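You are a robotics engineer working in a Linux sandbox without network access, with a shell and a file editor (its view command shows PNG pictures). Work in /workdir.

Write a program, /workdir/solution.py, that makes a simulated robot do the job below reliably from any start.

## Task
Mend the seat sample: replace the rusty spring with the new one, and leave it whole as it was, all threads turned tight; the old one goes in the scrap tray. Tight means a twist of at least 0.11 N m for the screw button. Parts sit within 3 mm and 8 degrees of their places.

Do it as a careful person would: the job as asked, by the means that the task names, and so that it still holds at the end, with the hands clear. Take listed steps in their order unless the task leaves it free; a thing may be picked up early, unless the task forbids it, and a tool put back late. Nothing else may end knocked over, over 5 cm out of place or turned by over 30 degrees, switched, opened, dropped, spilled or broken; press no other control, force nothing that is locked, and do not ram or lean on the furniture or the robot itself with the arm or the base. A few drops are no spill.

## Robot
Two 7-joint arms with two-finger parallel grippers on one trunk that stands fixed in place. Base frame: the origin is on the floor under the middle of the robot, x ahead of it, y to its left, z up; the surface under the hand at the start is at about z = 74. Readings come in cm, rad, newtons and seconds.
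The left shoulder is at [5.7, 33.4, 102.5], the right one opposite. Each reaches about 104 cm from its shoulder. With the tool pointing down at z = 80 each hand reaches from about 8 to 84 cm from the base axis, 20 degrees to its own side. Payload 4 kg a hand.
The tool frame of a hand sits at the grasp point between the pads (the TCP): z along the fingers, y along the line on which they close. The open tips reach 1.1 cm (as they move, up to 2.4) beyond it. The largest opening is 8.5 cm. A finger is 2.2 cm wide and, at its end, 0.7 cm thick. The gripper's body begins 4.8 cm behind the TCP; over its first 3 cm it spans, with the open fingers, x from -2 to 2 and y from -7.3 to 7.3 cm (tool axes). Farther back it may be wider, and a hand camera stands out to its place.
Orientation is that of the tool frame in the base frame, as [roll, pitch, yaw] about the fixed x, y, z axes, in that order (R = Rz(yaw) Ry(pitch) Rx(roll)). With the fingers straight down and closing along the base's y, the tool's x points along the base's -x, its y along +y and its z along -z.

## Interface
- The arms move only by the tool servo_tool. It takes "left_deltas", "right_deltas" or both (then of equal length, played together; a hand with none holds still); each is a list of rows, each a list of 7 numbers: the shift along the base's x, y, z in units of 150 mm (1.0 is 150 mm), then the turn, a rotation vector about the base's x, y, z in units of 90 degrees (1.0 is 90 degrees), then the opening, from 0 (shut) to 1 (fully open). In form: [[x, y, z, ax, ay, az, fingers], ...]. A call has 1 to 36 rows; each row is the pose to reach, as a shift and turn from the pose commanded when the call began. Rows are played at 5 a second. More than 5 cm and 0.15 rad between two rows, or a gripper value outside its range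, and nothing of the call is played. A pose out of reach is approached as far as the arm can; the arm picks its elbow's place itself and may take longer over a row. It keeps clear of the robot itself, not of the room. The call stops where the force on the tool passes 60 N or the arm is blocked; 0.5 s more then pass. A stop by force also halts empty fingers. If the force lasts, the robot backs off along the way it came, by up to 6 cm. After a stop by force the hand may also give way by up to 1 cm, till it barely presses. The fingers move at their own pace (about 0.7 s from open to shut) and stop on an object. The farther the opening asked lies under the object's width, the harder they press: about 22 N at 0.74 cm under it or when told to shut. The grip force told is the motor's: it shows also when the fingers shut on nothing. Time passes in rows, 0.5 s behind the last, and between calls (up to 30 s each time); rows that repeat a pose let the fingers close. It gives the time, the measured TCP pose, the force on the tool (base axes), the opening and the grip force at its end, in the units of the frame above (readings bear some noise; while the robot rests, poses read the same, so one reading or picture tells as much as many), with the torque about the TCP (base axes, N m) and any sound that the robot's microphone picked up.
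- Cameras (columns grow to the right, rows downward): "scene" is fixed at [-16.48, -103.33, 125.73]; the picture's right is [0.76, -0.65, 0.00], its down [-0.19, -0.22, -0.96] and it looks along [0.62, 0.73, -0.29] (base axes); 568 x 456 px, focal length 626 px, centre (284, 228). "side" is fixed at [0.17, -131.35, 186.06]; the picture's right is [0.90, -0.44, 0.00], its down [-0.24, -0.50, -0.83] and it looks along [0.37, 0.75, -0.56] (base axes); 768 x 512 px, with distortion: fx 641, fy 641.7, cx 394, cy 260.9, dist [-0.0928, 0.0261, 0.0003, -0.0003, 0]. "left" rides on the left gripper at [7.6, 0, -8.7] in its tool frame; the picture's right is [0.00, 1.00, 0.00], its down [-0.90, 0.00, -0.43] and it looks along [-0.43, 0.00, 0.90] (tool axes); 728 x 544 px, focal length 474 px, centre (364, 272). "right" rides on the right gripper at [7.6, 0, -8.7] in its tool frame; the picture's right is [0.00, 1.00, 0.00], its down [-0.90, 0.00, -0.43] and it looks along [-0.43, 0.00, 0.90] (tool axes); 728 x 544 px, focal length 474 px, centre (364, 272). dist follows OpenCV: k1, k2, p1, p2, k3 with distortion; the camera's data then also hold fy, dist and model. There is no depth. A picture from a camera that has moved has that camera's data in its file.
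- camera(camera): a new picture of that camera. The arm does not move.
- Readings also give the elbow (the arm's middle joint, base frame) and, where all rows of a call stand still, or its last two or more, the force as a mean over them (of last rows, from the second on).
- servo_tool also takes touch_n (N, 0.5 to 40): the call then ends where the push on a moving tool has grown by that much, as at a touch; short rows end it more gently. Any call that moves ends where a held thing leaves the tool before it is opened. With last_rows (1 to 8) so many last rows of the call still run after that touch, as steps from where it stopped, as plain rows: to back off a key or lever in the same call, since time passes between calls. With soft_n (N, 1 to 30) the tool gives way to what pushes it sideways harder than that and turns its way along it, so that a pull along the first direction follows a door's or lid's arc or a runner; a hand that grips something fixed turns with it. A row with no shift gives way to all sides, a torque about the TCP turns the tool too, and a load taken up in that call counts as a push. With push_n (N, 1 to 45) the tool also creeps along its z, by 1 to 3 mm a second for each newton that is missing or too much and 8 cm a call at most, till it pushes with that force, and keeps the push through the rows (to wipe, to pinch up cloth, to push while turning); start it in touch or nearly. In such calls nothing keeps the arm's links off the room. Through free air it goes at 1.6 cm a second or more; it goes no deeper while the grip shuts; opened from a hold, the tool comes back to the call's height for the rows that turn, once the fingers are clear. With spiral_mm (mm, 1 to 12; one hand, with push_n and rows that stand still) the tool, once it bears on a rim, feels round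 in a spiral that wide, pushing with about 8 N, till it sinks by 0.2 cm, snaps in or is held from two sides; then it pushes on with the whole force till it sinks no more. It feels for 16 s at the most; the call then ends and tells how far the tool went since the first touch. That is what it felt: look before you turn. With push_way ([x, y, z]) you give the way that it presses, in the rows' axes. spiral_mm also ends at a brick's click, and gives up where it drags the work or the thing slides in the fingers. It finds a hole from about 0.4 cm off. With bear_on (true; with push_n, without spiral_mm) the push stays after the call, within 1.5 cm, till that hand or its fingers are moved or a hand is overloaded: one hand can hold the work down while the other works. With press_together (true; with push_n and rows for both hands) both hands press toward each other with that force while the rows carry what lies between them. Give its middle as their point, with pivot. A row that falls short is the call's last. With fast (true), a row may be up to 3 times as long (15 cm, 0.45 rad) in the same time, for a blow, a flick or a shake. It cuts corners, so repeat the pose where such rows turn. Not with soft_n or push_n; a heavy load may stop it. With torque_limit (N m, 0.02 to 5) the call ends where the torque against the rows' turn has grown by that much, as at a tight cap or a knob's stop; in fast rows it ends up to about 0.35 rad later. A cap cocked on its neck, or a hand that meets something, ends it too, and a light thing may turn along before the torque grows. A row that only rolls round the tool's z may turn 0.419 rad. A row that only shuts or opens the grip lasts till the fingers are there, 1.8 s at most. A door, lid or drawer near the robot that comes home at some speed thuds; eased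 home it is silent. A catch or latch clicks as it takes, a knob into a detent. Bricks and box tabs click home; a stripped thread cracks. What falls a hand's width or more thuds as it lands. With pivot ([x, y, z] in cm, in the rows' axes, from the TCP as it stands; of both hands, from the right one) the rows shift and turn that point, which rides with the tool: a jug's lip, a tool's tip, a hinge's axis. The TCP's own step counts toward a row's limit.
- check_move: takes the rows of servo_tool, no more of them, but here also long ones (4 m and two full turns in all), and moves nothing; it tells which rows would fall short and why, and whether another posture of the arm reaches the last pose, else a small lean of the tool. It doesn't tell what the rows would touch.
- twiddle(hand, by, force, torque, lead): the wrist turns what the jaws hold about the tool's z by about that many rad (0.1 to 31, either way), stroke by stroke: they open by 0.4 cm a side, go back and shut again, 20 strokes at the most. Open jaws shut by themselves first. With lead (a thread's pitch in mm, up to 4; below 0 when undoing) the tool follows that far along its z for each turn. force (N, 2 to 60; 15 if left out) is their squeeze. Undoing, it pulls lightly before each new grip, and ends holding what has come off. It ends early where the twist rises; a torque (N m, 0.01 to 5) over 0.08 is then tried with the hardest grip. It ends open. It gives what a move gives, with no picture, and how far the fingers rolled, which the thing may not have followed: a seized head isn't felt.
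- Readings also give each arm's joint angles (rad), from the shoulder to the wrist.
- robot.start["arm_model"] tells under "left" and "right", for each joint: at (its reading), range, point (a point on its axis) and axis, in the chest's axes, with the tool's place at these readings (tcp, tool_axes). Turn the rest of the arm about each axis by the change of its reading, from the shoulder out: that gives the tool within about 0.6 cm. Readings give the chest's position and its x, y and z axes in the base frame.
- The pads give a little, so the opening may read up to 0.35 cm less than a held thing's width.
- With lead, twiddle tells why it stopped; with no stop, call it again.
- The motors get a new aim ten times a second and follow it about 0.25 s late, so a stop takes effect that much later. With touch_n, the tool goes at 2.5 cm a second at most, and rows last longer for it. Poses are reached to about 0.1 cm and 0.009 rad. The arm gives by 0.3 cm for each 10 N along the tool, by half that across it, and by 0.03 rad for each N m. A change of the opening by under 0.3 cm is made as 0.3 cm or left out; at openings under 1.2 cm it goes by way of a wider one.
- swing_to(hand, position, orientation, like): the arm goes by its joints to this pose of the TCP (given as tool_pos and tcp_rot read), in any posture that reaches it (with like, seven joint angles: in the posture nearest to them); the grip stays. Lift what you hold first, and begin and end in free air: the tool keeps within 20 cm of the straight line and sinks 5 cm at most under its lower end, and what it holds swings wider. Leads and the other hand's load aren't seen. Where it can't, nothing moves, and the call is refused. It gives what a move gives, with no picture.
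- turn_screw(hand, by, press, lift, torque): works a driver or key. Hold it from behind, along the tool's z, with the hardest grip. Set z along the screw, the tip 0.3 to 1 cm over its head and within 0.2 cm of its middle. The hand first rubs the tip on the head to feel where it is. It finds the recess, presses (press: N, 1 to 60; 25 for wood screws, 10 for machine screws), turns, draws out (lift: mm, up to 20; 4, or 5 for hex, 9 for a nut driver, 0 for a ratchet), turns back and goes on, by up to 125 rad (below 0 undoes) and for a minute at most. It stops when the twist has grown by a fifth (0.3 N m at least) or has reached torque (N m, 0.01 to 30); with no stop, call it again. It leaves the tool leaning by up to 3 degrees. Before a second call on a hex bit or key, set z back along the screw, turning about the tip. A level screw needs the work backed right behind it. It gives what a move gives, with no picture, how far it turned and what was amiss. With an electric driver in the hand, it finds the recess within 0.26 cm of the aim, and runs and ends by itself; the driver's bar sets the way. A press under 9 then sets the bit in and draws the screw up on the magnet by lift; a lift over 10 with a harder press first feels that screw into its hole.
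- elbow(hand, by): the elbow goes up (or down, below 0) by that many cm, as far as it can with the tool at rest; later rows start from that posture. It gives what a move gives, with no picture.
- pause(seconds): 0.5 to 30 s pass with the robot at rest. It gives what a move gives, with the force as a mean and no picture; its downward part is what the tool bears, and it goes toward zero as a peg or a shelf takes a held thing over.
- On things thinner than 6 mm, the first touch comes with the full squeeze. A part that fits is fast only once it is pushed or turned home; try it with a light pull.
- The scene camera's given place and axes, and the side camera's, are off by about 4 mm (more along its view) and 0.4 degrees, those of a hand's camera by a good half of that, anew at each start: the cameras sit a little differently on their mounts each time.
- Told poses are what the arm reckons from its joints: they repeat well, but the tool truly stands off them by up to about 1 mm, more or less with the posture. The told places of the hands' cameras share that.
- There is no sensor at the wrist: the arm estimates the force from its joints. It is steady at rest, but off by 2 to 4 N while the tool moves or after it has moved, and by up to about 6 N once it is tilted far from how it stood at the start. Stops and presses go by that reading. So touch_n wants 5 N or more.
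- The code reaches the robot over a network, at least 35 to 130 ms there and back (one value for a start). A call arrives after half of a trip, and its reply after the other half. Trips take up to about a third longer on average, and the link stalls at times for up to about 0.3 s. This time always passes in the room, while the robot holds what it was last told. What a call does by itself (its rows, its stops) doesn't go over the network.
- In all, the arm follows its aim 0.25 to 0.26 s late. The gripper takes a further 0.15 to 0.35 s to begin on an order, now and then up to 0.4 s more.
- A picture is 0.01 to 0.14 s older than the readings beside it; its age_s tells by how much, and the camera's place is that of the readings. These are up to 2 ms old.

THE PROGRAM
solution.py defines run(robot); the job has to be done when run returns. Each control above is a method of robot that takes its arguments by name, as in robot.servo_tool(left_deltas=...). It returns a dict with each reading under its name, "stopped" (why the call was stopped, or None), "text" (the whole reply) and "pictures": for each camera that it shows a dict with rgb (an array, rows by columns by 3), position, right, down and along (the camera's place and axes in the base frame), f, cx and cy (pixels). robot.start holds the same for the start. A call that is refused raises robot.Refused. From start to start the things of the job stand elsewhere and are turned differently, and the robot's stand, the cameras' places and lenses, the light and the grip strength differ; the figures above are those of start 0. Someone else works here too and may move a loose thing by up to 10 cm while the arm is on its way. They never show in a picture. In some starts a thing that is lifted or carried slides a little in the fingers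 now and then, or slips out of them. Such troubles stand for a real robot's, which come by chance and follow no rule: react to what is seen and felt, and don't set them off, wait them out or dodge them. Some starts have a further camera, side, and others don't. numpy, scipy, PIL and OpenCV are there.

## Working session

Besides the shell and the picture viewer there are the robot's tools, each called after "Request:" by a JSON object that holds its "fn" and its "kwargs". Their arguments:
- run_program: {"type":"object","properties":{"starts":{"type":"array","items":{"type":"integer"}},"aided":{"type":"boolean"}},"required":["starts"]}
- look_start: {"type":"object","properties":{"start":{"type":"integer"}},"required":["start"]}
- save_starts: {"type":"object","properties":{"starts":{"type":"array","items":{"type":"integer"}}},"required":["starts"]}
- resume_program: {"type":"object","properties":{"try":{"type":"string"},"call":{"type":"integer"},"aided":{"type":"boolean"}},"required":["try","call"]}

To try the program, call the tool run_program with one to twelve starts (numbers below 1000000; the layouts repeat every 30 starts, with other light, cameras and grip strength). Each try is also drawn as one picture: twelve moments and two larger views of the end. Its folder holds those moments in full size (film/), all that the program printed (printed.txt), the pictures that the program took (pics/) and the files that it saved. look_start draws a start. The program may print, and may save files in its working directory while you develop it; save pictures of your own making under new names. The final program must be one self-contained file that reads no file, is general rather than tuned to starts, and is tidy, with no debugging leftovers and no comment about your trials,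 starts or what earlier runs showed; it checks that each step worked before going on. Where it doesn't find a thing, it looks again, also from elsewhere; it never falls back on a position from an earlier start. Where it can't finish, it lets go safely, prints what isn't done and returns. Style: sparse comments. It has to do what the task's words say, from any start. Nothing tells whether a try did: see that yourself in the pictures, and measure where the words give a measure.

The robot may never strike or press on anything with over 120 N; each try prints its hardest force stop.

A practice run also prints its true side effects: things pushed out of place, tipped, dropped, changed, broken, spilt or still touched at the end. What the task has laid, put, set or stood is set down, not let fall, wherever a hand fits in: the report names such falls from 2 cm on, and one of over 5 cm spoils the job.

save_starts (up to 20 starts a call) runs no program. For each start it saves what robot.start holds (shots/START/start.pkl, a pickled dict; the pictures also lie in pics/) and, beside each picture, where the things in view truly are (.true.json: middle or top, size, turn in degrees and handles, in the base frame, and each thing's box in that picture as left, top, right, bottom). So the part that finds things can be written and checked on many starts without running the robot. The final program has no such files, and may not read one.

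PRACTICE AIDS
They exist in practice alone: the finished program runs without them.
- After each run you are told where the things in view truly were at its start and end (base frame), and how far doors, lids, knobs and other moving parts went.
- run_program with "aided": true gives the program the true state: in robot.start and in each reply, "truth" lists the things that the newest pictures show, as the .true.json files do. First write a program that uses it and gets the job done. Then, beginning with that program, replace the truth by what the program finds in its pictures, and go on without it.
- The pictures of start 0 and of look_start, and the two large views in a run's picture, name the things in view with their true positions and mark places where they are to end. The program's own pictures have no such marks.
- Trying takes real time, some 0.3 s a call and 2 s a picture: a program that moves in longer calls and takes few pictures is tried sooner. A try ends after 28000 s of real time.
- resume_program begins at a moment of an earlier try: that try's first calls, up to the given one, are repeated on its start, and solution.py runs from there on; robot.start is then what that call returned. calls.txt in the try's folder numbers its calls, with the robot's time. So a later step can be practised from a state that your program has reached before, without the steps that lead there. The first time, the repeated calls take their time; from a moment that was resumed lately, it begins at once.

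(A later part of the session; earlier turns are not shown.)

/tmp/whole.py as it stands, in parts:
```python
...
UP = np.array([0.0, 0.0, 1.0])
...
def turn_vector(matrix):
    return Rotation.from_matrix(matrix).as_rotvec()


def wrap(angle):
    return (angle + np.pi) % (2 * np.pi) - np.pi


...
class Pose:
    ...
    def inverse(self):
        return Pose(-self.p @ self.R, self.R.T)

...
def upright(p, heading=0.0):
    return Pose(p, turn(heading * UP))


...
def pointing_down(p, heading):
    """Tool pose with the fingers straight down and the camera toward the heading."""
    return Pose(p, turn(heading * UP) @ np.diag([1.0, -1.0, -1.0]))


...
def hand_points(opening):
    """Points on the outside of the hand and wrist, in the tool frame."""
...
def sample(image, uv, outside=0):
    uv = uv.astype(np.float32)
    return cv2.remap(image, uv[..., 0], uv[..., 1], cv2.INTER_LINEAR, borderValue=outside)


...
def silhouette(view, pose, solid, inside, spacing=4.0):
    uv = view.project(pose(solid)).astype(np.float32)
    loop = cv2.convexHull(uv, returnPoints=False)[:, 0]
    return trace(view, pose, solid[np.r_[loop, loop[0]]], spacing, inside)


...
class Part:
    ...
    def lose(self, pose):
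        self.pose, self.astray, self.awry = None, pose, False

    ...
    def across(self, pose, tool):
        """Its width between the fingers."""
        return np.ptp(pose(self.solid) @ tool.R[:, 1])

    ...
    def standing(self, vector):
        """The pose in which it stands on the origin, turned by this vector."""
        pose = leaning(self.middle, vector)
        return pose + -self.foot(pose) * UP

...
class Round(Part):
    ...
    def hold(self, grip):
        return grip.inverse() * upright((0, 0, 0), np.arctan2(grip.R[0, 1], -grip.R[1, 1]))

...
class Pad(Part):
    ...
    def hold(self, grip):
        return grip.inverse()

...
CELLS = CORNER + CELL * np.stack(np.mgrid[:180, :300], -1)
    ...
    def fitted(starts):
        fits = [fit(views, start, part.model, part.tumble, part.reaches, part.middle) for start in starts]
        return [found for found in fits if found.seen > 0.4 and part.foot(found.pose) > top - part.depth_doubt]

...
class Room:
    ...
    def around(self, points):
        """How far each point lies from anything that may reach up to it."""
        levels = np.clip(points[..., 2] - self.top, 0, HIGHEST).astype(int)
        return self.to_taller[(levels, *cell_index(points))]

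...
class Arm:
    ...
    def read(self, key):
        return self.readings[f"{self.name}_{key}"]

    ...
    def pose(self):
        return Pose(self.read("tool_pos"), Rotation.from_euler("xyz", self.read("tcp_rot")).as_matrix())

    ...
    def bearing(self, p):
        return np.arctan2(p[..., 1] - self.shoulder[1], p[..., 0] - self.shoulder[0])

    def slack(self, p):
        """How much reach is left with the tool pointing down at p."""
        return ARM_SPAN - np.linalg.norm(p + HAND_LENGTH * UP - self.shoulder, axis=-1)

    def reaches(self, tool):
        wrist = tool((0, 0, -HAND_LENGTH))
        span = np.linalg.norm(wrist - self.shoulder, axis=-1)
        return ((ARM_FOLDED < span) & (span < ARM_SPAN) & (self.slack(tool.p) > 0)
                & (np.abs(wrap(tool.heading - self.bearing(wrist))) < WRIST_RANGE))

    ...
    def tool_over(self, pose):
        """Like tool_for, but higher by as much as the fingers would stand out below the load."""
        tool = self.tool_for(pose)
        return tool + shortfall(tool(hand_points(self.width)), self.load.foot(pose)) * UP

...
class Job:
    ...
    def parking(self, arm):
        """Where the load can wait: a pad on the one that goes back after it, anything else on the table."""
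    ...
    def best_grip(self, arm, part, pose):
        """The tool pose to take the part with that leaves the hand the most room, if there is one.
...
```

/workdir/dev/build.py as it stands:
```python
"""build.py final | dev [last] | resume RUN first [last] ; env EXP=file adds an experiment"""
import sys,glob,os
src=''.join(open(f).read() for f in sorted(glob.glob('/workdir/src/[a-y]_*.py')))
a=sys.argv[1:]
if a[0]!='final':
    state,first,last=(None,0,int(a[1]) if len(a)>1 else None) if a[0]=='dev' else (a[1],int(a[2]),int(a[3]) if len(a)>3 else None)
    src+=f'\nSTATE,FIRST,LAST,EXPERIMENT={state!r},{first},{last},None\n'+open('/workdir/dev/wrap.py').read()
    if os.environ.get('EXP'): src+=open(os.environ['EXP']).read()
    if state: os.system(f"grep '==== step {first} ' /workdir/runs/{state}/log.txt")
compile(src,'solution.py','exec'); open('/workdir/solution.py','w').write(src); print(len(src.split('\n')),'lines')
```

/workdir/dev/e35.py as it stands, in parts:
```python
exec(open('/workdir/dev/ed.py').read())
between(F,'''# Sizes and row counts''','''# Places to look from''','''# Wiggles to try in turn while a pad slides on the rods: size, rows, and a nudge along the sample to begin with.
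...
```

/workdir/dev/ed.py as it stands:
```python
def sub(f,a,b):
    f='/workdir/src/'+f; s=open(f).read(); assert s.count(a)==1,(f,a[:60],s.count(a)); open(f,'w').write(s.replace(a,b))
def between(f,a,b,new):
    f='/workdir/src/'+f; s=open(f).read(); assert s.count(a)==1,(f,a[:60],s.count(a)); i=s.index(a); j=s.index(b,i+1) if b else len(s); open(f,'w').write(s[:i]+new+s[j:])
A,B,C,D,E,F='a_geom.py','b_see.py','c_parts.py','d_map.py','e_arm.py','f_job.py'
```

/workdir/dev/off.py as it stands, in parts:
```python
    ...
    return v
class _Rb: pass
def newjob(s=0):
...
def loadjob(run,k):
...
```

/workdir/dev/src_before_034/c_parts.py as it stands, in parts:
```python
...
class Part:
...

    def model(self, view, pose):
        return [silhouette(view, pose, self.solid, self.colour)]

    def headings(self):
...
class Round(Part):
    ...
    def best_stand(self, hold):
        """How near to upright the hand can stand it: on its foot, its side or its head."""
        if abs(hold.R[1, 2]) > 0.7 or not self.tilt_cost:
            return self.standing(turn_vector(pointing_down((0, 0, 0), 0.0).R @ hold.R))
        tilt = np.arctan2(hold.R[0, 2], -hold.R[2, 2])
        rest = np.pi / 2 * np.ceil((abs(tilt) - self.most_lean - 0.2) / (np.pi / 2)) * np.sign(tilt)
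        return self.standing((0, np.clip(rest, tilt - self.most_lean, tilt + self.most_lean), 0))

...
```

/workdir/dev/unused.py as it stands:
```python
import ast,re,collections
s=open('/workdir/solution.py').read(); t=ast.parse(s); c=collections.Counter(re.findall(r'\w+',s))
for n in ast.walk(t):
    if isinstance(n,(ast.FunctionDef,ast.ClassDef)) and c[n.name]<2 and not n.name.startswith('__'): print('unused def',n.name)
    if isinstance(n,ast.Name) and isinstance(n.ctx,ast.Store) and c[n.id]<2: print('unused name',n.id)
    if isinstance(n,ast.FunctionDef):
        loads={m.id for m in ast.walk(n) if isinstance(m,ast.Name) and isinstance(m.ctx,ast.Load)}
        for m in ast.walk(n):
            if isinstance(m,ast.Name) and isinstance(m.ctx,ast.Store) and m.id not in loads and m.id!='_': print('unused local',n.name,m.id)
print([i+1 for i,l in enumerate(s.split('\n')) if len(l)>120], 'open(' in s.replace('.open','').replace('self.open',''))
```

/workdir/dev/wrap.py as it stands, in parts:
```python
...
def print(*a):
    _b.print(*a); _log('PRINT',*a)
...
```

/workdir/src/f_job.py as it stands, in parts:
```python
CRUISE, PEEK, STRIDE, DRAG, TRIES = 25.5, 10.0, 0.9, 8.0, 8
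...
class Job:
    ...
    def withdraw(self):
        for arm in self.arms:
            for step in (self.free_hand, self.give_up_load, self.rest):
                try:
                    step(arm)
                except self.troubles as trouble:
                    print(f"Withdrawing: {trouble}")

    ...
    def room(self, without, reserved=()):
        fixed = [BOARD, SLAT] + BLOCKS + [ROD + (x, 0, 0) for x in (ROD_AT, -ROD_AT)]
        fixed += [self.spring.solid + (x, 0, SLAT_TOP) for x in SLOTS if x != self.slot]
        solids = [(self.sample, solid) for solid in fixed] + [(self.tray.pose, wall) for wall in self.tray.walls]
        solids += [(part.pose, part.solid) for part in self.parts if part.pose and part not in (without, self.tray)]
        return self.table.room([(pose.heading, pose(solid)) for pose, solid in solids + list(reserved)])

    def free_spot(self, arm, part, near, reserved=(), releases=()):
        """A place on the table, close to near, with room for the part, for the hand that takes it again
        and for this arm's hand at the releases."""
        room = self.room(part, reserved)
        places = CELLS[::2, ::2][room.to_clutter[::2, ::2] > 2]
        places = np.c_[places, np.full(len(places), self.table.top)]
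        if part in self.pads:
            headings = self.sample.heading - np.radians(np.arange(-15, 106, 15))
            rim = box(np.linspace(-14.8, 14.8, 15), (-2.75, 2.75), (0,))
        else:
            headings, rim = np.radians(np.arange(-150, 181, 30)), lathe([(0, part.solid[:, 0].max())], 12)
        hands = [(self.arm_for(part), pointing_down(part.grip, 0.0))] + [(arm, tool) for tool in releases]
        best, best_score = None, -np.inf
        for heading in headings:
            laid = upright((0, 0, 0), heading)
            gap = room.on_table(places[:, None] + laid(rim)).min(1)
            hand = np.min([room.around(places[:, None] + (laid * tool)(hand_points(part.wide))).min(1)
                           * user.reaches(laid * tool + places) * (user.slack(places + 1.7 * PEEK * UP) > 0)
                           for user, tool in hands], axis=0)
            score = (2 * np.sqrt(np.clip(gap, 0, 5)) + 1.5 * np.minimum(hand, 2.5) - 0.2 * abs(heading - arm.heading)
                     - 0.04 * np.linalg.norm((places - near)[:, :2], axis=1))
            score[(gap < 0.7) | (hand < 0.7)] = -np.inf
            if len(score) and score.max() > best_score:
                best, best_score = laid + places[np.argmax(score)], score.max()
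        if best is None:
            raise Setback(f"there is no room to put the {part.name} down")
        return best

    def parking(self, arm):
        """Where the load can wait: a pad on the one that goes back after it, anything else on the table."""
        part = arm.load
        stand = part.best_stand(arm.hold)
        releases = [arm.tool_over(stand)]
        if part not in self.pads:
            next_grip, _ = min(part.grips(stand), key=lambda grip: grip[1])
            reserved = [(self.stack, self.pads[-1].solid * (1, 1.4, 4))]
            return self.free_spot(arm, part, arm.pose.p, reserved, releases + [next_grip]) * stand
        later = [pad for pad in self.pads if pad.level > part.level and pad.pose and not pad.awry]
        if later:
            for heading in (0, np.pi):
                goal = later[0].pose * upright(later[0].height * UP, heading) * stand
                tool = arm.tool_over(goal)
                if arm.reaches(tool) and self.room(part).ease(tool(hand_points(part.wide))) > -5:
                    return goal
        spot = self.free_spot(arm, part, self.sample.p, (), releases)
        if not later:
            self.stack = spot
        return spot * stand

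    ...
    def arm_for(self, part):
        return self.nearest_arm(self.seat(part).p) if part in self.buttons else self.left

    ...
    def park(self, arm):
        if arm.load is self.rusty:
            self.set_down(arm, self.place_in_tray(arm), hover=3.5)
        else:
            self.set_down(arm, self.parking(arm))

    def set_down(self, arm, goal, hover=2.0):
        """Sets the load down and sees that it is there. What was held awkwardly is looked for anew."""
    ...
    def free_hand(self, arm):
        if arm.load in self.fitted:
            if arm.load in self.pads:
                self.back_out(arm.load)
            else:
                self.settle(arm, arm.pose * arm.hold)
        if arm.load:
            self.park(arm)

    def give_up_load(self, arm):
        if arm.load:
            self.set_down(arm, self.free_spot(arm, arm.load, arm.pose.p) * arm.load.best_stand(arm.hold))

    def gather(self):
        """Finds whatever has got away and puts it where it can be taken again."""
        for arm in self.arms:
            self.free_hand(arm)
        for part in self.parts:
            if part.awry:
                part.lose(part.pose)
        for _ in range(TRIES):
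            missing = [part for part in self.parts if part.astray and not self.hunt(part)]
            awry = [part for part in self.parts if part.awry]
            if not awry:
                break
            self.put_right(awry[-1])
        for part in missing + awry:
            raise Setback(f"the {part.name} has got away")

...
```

View /tmp/m.png

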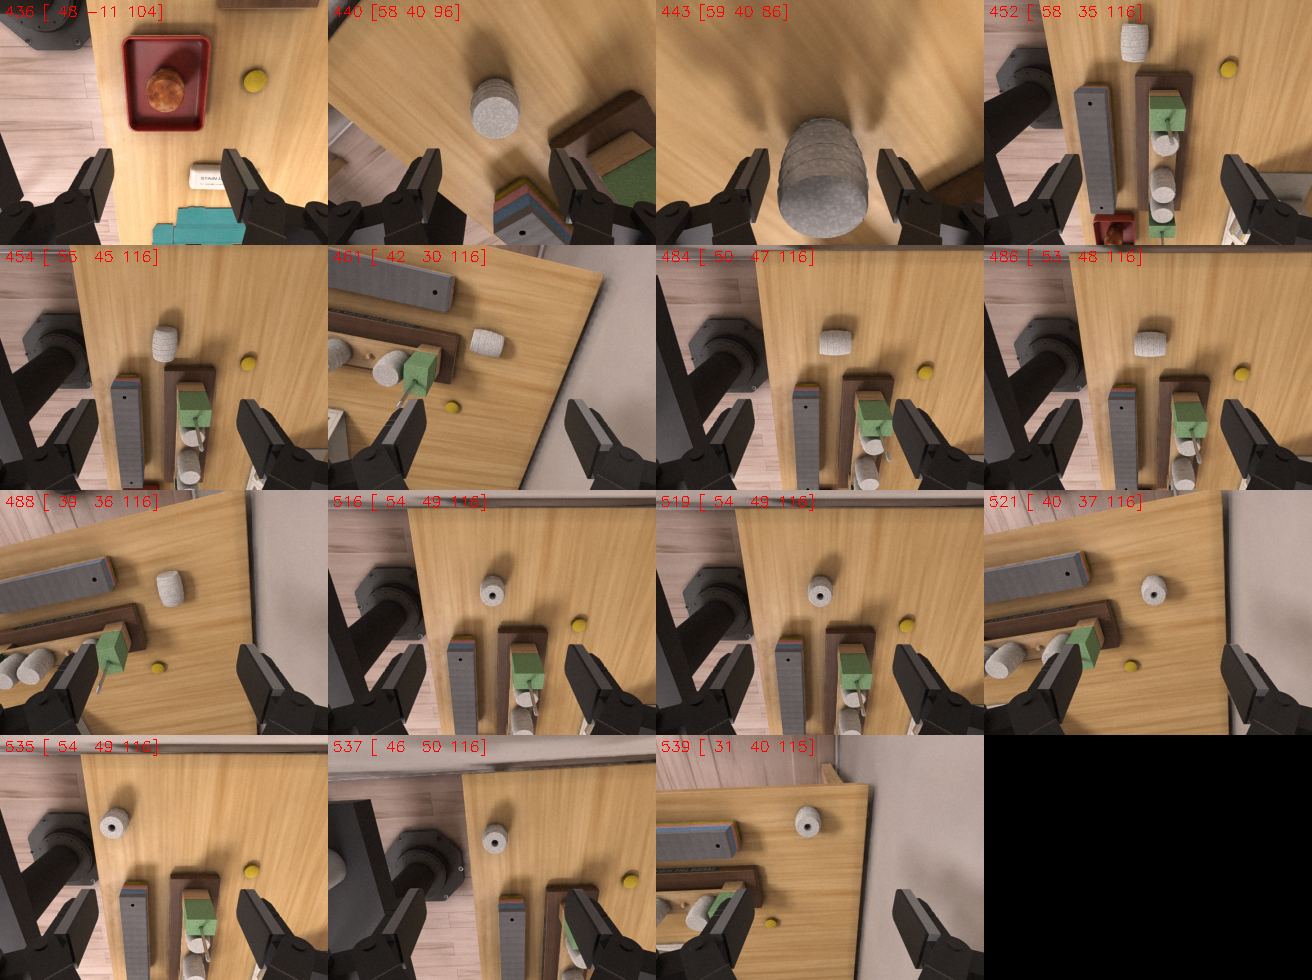

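```bash
cd /workdir && sed -i 's/^class _Rb: pass/class _Rb: Refused=KeyboardInterrupt/' dev/off.py && python3 /tmp/p.py; sed -n 436,507p runs/036_start154/calls.txt | awk '{printf "%s:%s:%s ", $1,$2,substr($4,1,3)}'
```

```text
{'position': [57.54, 34.82, 115.57], 'right': [1.0, 0.0028, 0.0009], 'down': [0.0021, -0.9031, 0.4296], 'along': [0.002, -0.4296, -0.9031], 'f': 474.0, 'cx': 364.0, 'cy': 272.0, 'age_s': 0.045}
grip [45.693 37.469 77.585] 0.7500000000000003 -2.0943951023931957
 stand tilt 94.05633073037652 release lean 0.75
  there is no room to put the new spring down
 giveup [46.    37.    73.977] -2.0943951023931953
grip [44.693 38.469 77.585] 0.7500000000000003 -2.0943951023931957
 stand tilt 94.05633073037652 release lean 0.75
  there is no room to put the new spring down
 giveup [46.    37.    73.977] -2.0943951023931953
grip [46.606 36.53  77.585] 0.7500000000000001 -2.268928027592629
 stand tilt 94.05633073037652 release lean 0.7499999999999994
  there is no room to put the new spring down
 giveup [47.    37.    73.977] -2.0943951023931953
grip [52.604 34.893 77.585] 0.7500000000000001 -0.174532925199433
 stand tilt 94.05633073037652 release lean 0.7499999999999994
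  there is no room to put the new spring down
 giveup [51.    33.    73.977] 0.0
436:692.5:ser 437:692.5:cam 438:694.8:ser 439:694.9:cam 440:697.9:ser 441:697.9:cam 442:701.5:ser 443:706.7:ser 444:707.5:ser 445:708.8:ser 446:710.5:ser 447:711.3:ser 448:716.3:ser 449:718.2:ser 450:719.8:ser 451:721.9:ser 452:723.0:ser 453:724.1:ser 454:725.7:ser 455:727.0:ser 456:728.4:ser 457:729.2:ser 458:730.6:ser 459:732.0:ser 460:733.5:ser 461:734.5:ser 462:735.7:ser 463:737.0:ser 464:737.8:ser 465:738.7:ser 466:741.1:ser 467:742.2:ser 468:742.3:cam 469:744.5:ser 470:744.6:cam 471:747.9:ser 472:747.9:cam 473:751.9:ser 474:757.1:ser 475:758.3:ser 476:759.4:ser 477:760.3:ser 478:765.7:ser 479:767.0:ser 480:768.6:ser 481:769.6:ser 482:770.7:ser 483:771.8:ser 484:774.8:ser 485:776.6:ser 486:776.7:cam 487:779.2:ser 488:779.3:cam 489:782.5:ser 490:782.6:cam 491:786.8:ser 492:788.4:ser 493:789.5:ser 494:790.7:ser 495:791.6:ser 496:795.7:ser 497:797.6:ser 498:799.2:ser 499:803.0:ser 500:804.2:ser 501:805.5:ser 502:807.7:elb 503:809.2:ser 504:810.8:ser 505:811.8:ser 506:815.3:ser 507:816.8:ser 
```

```bash
cd /workdir && cat > dev/e37.py <<'EOF'
exec(open('/workdir/dev/ed.py').read())
between(F,'''    def free_spot(self, arm''','''        room = self.room(part, reserved)''','''    def free_spot(self, arm, part, near, reserved=(), release=None, wish=None):
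        """A place on the table, close to near, with room for the part, for the hand that takes it again,
        for this arm's hand at the release and, if it can be had, at the wished grip."""
        def space(user, tool):
            return (room.around(places[:, None] + tool(hand_points(part.wide))).min(1)
                    * user.reaches(tool + places) * (user.slack(places + 1.7 * PEEK * UP) > 0))

''')
between(F,'''        hands = [(self.arm_for(part)''','''        best, best_score = None''','')
between(F,'''            hand = np.min([room.around''','''            score[(gap < 0.7)''','''            hand = space(self.arm_for(part), laid * pointing_down(part.grip, 0.0))
            if release:
                hand = np.minimum(hand, space(arm, laid * release))
            wished = np.minimum(hand, space(arm, laid * wish)) if wish else hand
            score = (2 * np.sqrt(np.clip(gap, 0, 5)) + 1.5 * np.minimum(hand, 2.5) - 0.2 * abs(heading - arm.heading)
                     - 0.04 * np.linalg.norm((places - near)[:, :2], axis=1)
                     + np.where(wished < 0.7, -20, 1.5 * (np.minimum(wished, 2.5) - np.minimum(hand, 2.5))))
''')
sub(F,'''        releases = [arm.tool_over(stand)]
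''','''        release = arm.tool_over(stand)
''')
sub(F,'''            reserved = [(self.stack, self.pads[-1].solid * (1, 1.4, 4))]
            return self.free_spot(arm, part, arm.pose.p, reserved, releases + [next_grip]) * stand''','''            reserved = [(self.stack, self.pads[-1].solid * (1, 1.4, 4))] if self.rusty in self.fitted else []
            return self.free_spot(arm, part, arm.pose.p, reserved, release, next_grip) * stand''')
sub(F,'''self.sample.p, (), releases)''','''self.sample.p, (), release)''')
between(F,'''        if arm.load:
            self.park(arm)
''','''    def gather''','''        if arm.load:
            try:
                self.park(arm)
            finally:
                self.give_up_load(arm)

    def give_up_load(self, arm):
        """Sets down what is still in the hand on any free spot, with the hand upright."""
        part = arm.load
        if part:
            stand = part.as_held(arm.hold)
            goal = self.free_spot(arm, part, arm.pose.p, (), arm.tool_over(stand)) * stand
            self.set_down(arm, goal)
            part.lose(goal)

''')
sub(F,'(self.free_hand, self.give_up_load, self.rest)','(self.free_hand, self.rest)')
sub(C,'''    def model(self, view, pose):
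        return [silhouette(view, pose, self.solid, self.colour)]
''','''    def as_held(self, hold):
        """How it stands when an upright hand sets it down."""
        return self.standing(turn_vector(pointing_down((0, 0, 0), 0.0).R @ hold.R))

    def model(self, view, pose):
        return [silhouette(view, pose, self.solid, self.colour)]
''')
sub(C,'''            return self.standing(turn_vector(pointing_down((0, 0, 0), 0.0).R @ hold.R))
        tilt''','''            return self.as_held(hold)
        tilt''')
EOF
python3 dev/e37.py && grep -n "def free_spot" -A42 src/f_job.py; cat dev/x5.py
```

```text
300:    def free_spot(self, arm, part, near, reserved=(), release=None, wish=None):
301-        """A place on the table, close to near, with room for the part, for the hand that takes it again,
302-        for this arm's hand at the release and, if it can be had, at the wished grip."""
303-        def space(user, tool):
304-            return (room.around(places[:, None] + tool(hand_points(part.wide))).min(1)
305-                    * user.reaches(tool + places) * (user.slack(places + 1.7 * PEEK * UP) > 0))
306-
307-        room = self.room(part, reserved)
308-        places = CELLS[::2, ::2][room.to_clutter[::2, ::2] > 2]
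309-        places = np.c_[places, np.full(len(places), self.table.top)]
310-        if part in self.pads:
311-            headings = self.sample.heading - np.radians(np.arange(-15, 106, 15))
312-            rim = box(np.linspace(-14.8, 14.8, 15), (-2.75, 2.75), (0,))
313-        else:
314-            headings, rim = np.radians(np.arange(-150, 181, 30)), lathe([(0, part.solid[:, 0].max())], 12)
315-        best, best_score = None, -np.inf
316-        for heading in headings:
317-            laid = upright((0, 0, 0), heading)
318-            gap = room.on_table(places[:, None] + laid(rim)).min(1)
319-            hand = space(self.arm_for(part), laid * pointing_down(part.grip, 0.0))
320-            if release:
321-                hand = np.minimum(hand, space(arm, laid * release))
322-            wished = np.minimum(hand, space(arm, laid * wish)) if wish else hand
323-            score = (2 * np.sqrt(np.clip(gap, 0, 5)) + 1.5 * np.minimum(hand, 2.5) - 0.2 * abs(heading - arm.heading)
324-                     - 0.04 * np.linalg.norm((places - near)[:, :2], axis=1)
325-                     + np.where(wished < 0.7, -20, 1.5 * (np.minimum(wished, 2.5) - np.minimum(hand, 2.5))))
326-            score[(gap < 0.7) | (hand < 0.7)] = -np.inf
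327-            if len(score) and score.max() > best_score:
328-                best, best_score = laid + places[np.argmax(score)], score.max()
329-        if best is None:
330-            raise Setback(f"there is no room to put the {part.name} down")
331-        return best
332-
333-    def parking(self, arm):
334-        """Where the load can wait: a pad on the one that goes back after it, anything else on the table."""
335-        part = arm.load
336-        stand = part.best_stand(arm.hold)
337-        release = arm.tool_over(stand)
338-        if part not in self.pads:
339-            next_grip, _ = min(part.grips(stand), key=lambda grip: grip[1])
340-            reserved = [(self.stack, self.pads[-1].solid * (1, 1.4, 4))] if self.rusty in self.fitted else []
341-            return self.free_spot(arm, part, arm.pose.p, reserved, release, next_grip) * stand
342-        later = [pad for pad in self.pads if pad.level > part.level and pad.pose and not pad.awry]

# own drops at random moments of a carry
import random as _r
_play=Arm.play; _ARM=[None]; _COUNT={}
CHANCE=globals().get('CHANCE',{'Pad':.3,'Button':.35,'Spring':.6,'RustySpring':.4})
def _pl(self,steps,**o):
    if _ARM[0] is None or not self.load or o: return _play(self,steps,**o)
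    if len(steps)<=_ARM[0]:
        _ARM[0]-=len(steps); return _play(self,steps,**o)
    k=_ARM[0]; _ARM[0]=None; steps=steps[:k+3]; part=self.load
    wide=min(8.5,self.width+1.0)
    rows=[[*map(float,np.r_[np.divide(s,15),np.divide(v,np.pi/2)]),(self.opening if i<k else wide)/8.5] for i,(s,v) in enumerate(steps)]
    if isinstance(part,Round) and self.pose.p[2]>90 and _r.random()<.6:
        a=_r.choice([-1,1])*_r.uniform(.5,.9); ax=self.pose.R[:,1]
        rows=[[0,0,0,*map(float,ax*a*t/(np.pi/2)),self.opening/8.5] for t in ramp(8)]; rows+=[rows[-1][:6]+[wide/8.5]]*3
        rows+=[[0,0,0,*map(float,ax*a*(1-t)/(np.pi/2)),wide/8.5] for t in ramp(8)]
    self.call('servo_tool',**{self.name+'_deltas':rows}); self.aim=self.pose
    _log('PRINT DROP',part.name,self.pose.p); _play(self,[(np.zeros(3),np.zeros(3))]*3)
    return False
Arm.play=_pl
_lift=Job.lift
def _lf(self,arm):
    part=arm.load; _lift(self,arm); _ARM[0]=None
    if sum(_COUNT.values())<4 and _COUNT.get(part.name,0)<1 and _r.random()<CHANCE[type(part).__name__]:
        _COUNT[part.name]=1; _ARM[0]=_r.randrange(9 if isinstance(part,Pad) else 14)
Job.lift=_lf
_settle=Job.settle
def _st(self,*a): _ARM[0]=None; _settle(self,*a)
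Job.settle=_st
def EXPERIMENT(job):
    _r.seed(round(job.left.readings['left_tool_pos'][0]*100)+SEED); job.work()
SEED=0
```

```bash
cd /workdir && cat > dev/e37b.py <<'EOF'
exec(open('/workdir/dev/ed.py').read())
between(F,'''            return (room.around(places''','''
        room = self.room(part, reserved)''','''            usable = user.reaches(tool + places) & (user.slack(places + 1.7 * PEEK * UP) > 0)
            return usable * np.minimum(room.around(places[:, None] + tool(hand_points(part.wide))).min(1), 2.5)
''')
between(F,'''            wished = np.minimum(hand''','''            score[(gap < 0.7)''','''            wished = space(arm, laid * wish) if wish else hand
            score = (2 * np.sqrt(np.clip(gap, 0, 5)) + 0.75 * (hand + wished) - 20 * (wished < 0.7)
                     - 0.2 * abs(heading - arm.heading) - 0.04 * np.linalg.norm((places - near)[:, :2], axis=1))
''')
EOF
python3 dev/e37b.py
cat > /tmp/p2.py <<'EOF'
# plan-only simulation: from a tumbled pose, how many regrasps till upright?
exec(open('/workdir/dev/off.py').read())
import time
def setpose(arm,tool,w):
    arm.readings[arm.name+'_tool_pos']=list(tool.p); arm.readings[arm.name+'_tcp_rot']=list(Rotation.from_matrix(tool.R).as_euler('xyz')); arm.readings[arm.name+'_gripper_width']=w
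    q=list(arm.readings[arm.name+'_joint angles']); q[6]=-arm.side*wrap(tool.heading-arm.bearing(tool.p)); arm.readings[arm.name+'_joint angles']=q
def chain(job,part,pose):
    out=''
    for k in range(7):
        part.pose,part.awry=pose,True
        for arm in sorted(job.arms,key=lambda a:a is not job.arm_for(part)):
            tool=job.best_grip(arm,part,pose)
            if tool: break
        else: return out+' NOGRIP'
        arm.load=part; arm.hold=part.hold(pose.inverse()*tool); setpose(arm,tool,part.across(pose,tool)-.1); arm.opening=3
        try: goal=job.parking(arm)
        except Setback: arm.load=None; return out+' NOROOM'
        aw=arm.awkward; arm.load=None
        t=np.arccos(goal.R[2,2]); out+=f' {arm.name[0]}{np.degrees(t):.0f}'
        if not aw: return out+' ok'
        rest=np.round(t/(np.pi/2))*np.pi/2; ax=goal.R[:,2]; h=np.arctan2(ax[1],ax[0])
        pose=upright(np.r_[goal(part.middle)[:2],job.table.top],h)*part.standing((0,rest,0))
    return out+' LOOP'
rng=np.random.default_rng(0)
import collections
for run in sys.argv[1:]:
  for st,name in ((8,'spring'),(2,'b1'),(13,'b1'),(14,'b0')):
    C=collections.Counter()
    for i in range(8):
        job=loadjob(run,st); part=dict(spring=job.spring,b0=job.buttons[0],b1=job.buttons[1])[name]
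        if part in job.fitted: job.fitted.remove(part)
        room=job.room(part); pl=CELLS[room.to_clutter>3.2]; pl=pl[np.linalg.norm(pl-job.sample.p[:2],axis=1)<30]; p=pl[rng.integers(len(pl))]
        tilt=np.pi if (i%2 or name!='spring') else np.pi/2
        r=chain(job,part,upright(np.r_[p,job.table.top],rng.uniform(-3,3))*part.standing((0,tilt,0)))
        C[r.split()[-1]+str(len(r.split())-1)]+=1
        if not r.endswith('ok'): print('   ',name,p,round(tilt,1),r)
    print(run,st,name,dict(C),flush=True)
EOF
for r in 124 122 135 138; do python3 /tmp/p2.py 034_start$r > /tmp/o$r.txt 2>&1 & done; wait; cat /tmp/o124.txt /tmp/o122.txt /tmp/o135.txt /tmp/o138.txt
```

```text
    spring [83.   9.5] 1.6  NOGRIP
    spring [76. 11.] 3.1  NOGRIP
    spring [75.5  0. ] 3.1  NOGRIP
    spring [74.5  4. ] 1.6  NOGRIP
    spring [86.5  8. ] 3.1  NOGRIP
034_start124 8 spring {'NOGRIP0': 5, 'ok3': 1, 'ok4': 2}
    b1 [80.5 30. ] 3.1  NOGRIP
    b1 [80. 28.] 3.1  NOGRIP
034_start124 2 b1 {'ok5': 1, 'NOGRIP0': 2, 'ok4': 5}
    b1 [78.  7.] 3.1  NOGRIP
    b1 [88. 17.] 3.1  NOGRIP
    b1 [79.5 17.5] 3.1  NOGRIP
034_start124 13 b1 {'ok3': 5, 'NOGRIP0': 3}
    b0 [82.   8.5] 3.1  NOGRIP
034_start124 14 b0 {'ok3': 6, 'ok4': 1, 'NOGRIP0': 1}
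    spring [79.5 26.5] 3.1  NOGRIP
034_start122 8 spring {'ok3': 3, 'ok4': 3, 'ok2': 1, 'NOGRIP0': 1}
034_start122 2 b1 {'ok4': 8}
    b1 [81.5 23. ] 3.1  NOGRIP
034_start122 13 b1 {'ok3': 7, 'NOGRIP0': 1}
034_start122 14 b0 {'ok4': 2, 'ok3': 6}
    spring [79. 32.] 1.6  NOGRIP
    spring [75.5 -2.5] 3.1  NOGRIP
    spring [75. -3.] 3.1  NOGRIP
    spring [83.5 28. ] 3.1  NOGRIP
034_start135 8 spring {'NOGRIP0': 4, 'ok3': 2, 'ok4': 1, 'ok2': 1}
    b1 [78. -3.] 3.1  NOGRIP
034_start135 2 b1 {'ok4': 1, 'ok3': 6, 'NOGRIP0': 1}
    b1 [76.5  8.5] 3.1  NOGRIP
    b1 [86. 28.] 3.1  NOGRIP
    b1 [77.5  3. ] 3.1  NOGRIP
034_start135 13 b1 {'ok3': 4, 'NOGRIP0': 3, 'ok4': 1}
    b0 [69.  28.5] 3.1  NOGRIP
    b0 [74.  1.] 3.1  NOGRIP
034_start135 14 b0 {'ok3': 5, 'NOGRIP0': 2, 'ok4': 1}
    spring [88. 13.] 1.6  NOGRIP
    spring [79.5  6.5] 3.1  NOGRIP
    spring [74.5 10. ] 1.6  NOGRIP
    spring [78.  23.5] 3.1  NOGRIP
    spring [76.5 11.5] 1.6  NOGRIP
    spring [91.5 15. ] 3.1  NOGRIP
034_start138 8 spring {'NOGRIP0': 6, 'ok2': 1, 'ok3': 1}
    b1 [87.  25.5] 3.1  NOGRIP
    b1 [86.5 28.5] 3.1  NOGRIP
034_start138 2 b1 {'ok3': 6, 'NOGRIP0': 2}
    b1 [77. 14.] 3.1  NOGRIP
    b1 [84.5  5.5] 3.1  NOGRIP
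    b1 [93.5 10. ] 3.1  NOGRIP
    b1 [86.   7.5] 3.1  NOGRIP
    b1 [79.5 28.5] 3.1  NOGRIP
    b1 [81. 13.] 3.1  NOGRIP
034_start138 13 b1 {'ok3': 1, 'NOGRIP0': 6, 'ok4': 1}
    b0 [80.  34.5] 3.1  NOGRIP
    b0 [75.5  8.5] 3.1  NOGRIP
    b0 [88.   9.5] 3.1  NOGRIP
034_start138 14 b0 {'ok4': 1, 'ok3': 4, 'NOGRIP0': 3}
```

```bash
cd /workdir
cp /tmp/p2.py dev/chains.py; python3 dev/build.py final && python3 dev/unused.py; python3 dev/mock.py 1 0 0 | tail -1; python3 dev/mock.py 3 0.03 2 | tail -4;  EXP=dev/x5.py python3 dev/build.py dev
```

```text
1823 lines
[] False
mock done 1204 1198
Trying to fit the new spring: the new spring lies where no hand can take it
Trying to fit the new spring: the new spring lies where no hand can take it
Not done: fit the new spring; put back the felt pad; put back the firm foam pad; put back the soft foam pad; put back the cover pad; screw on the left button; screw on the right button
mock done 786 745
1962 lines
```

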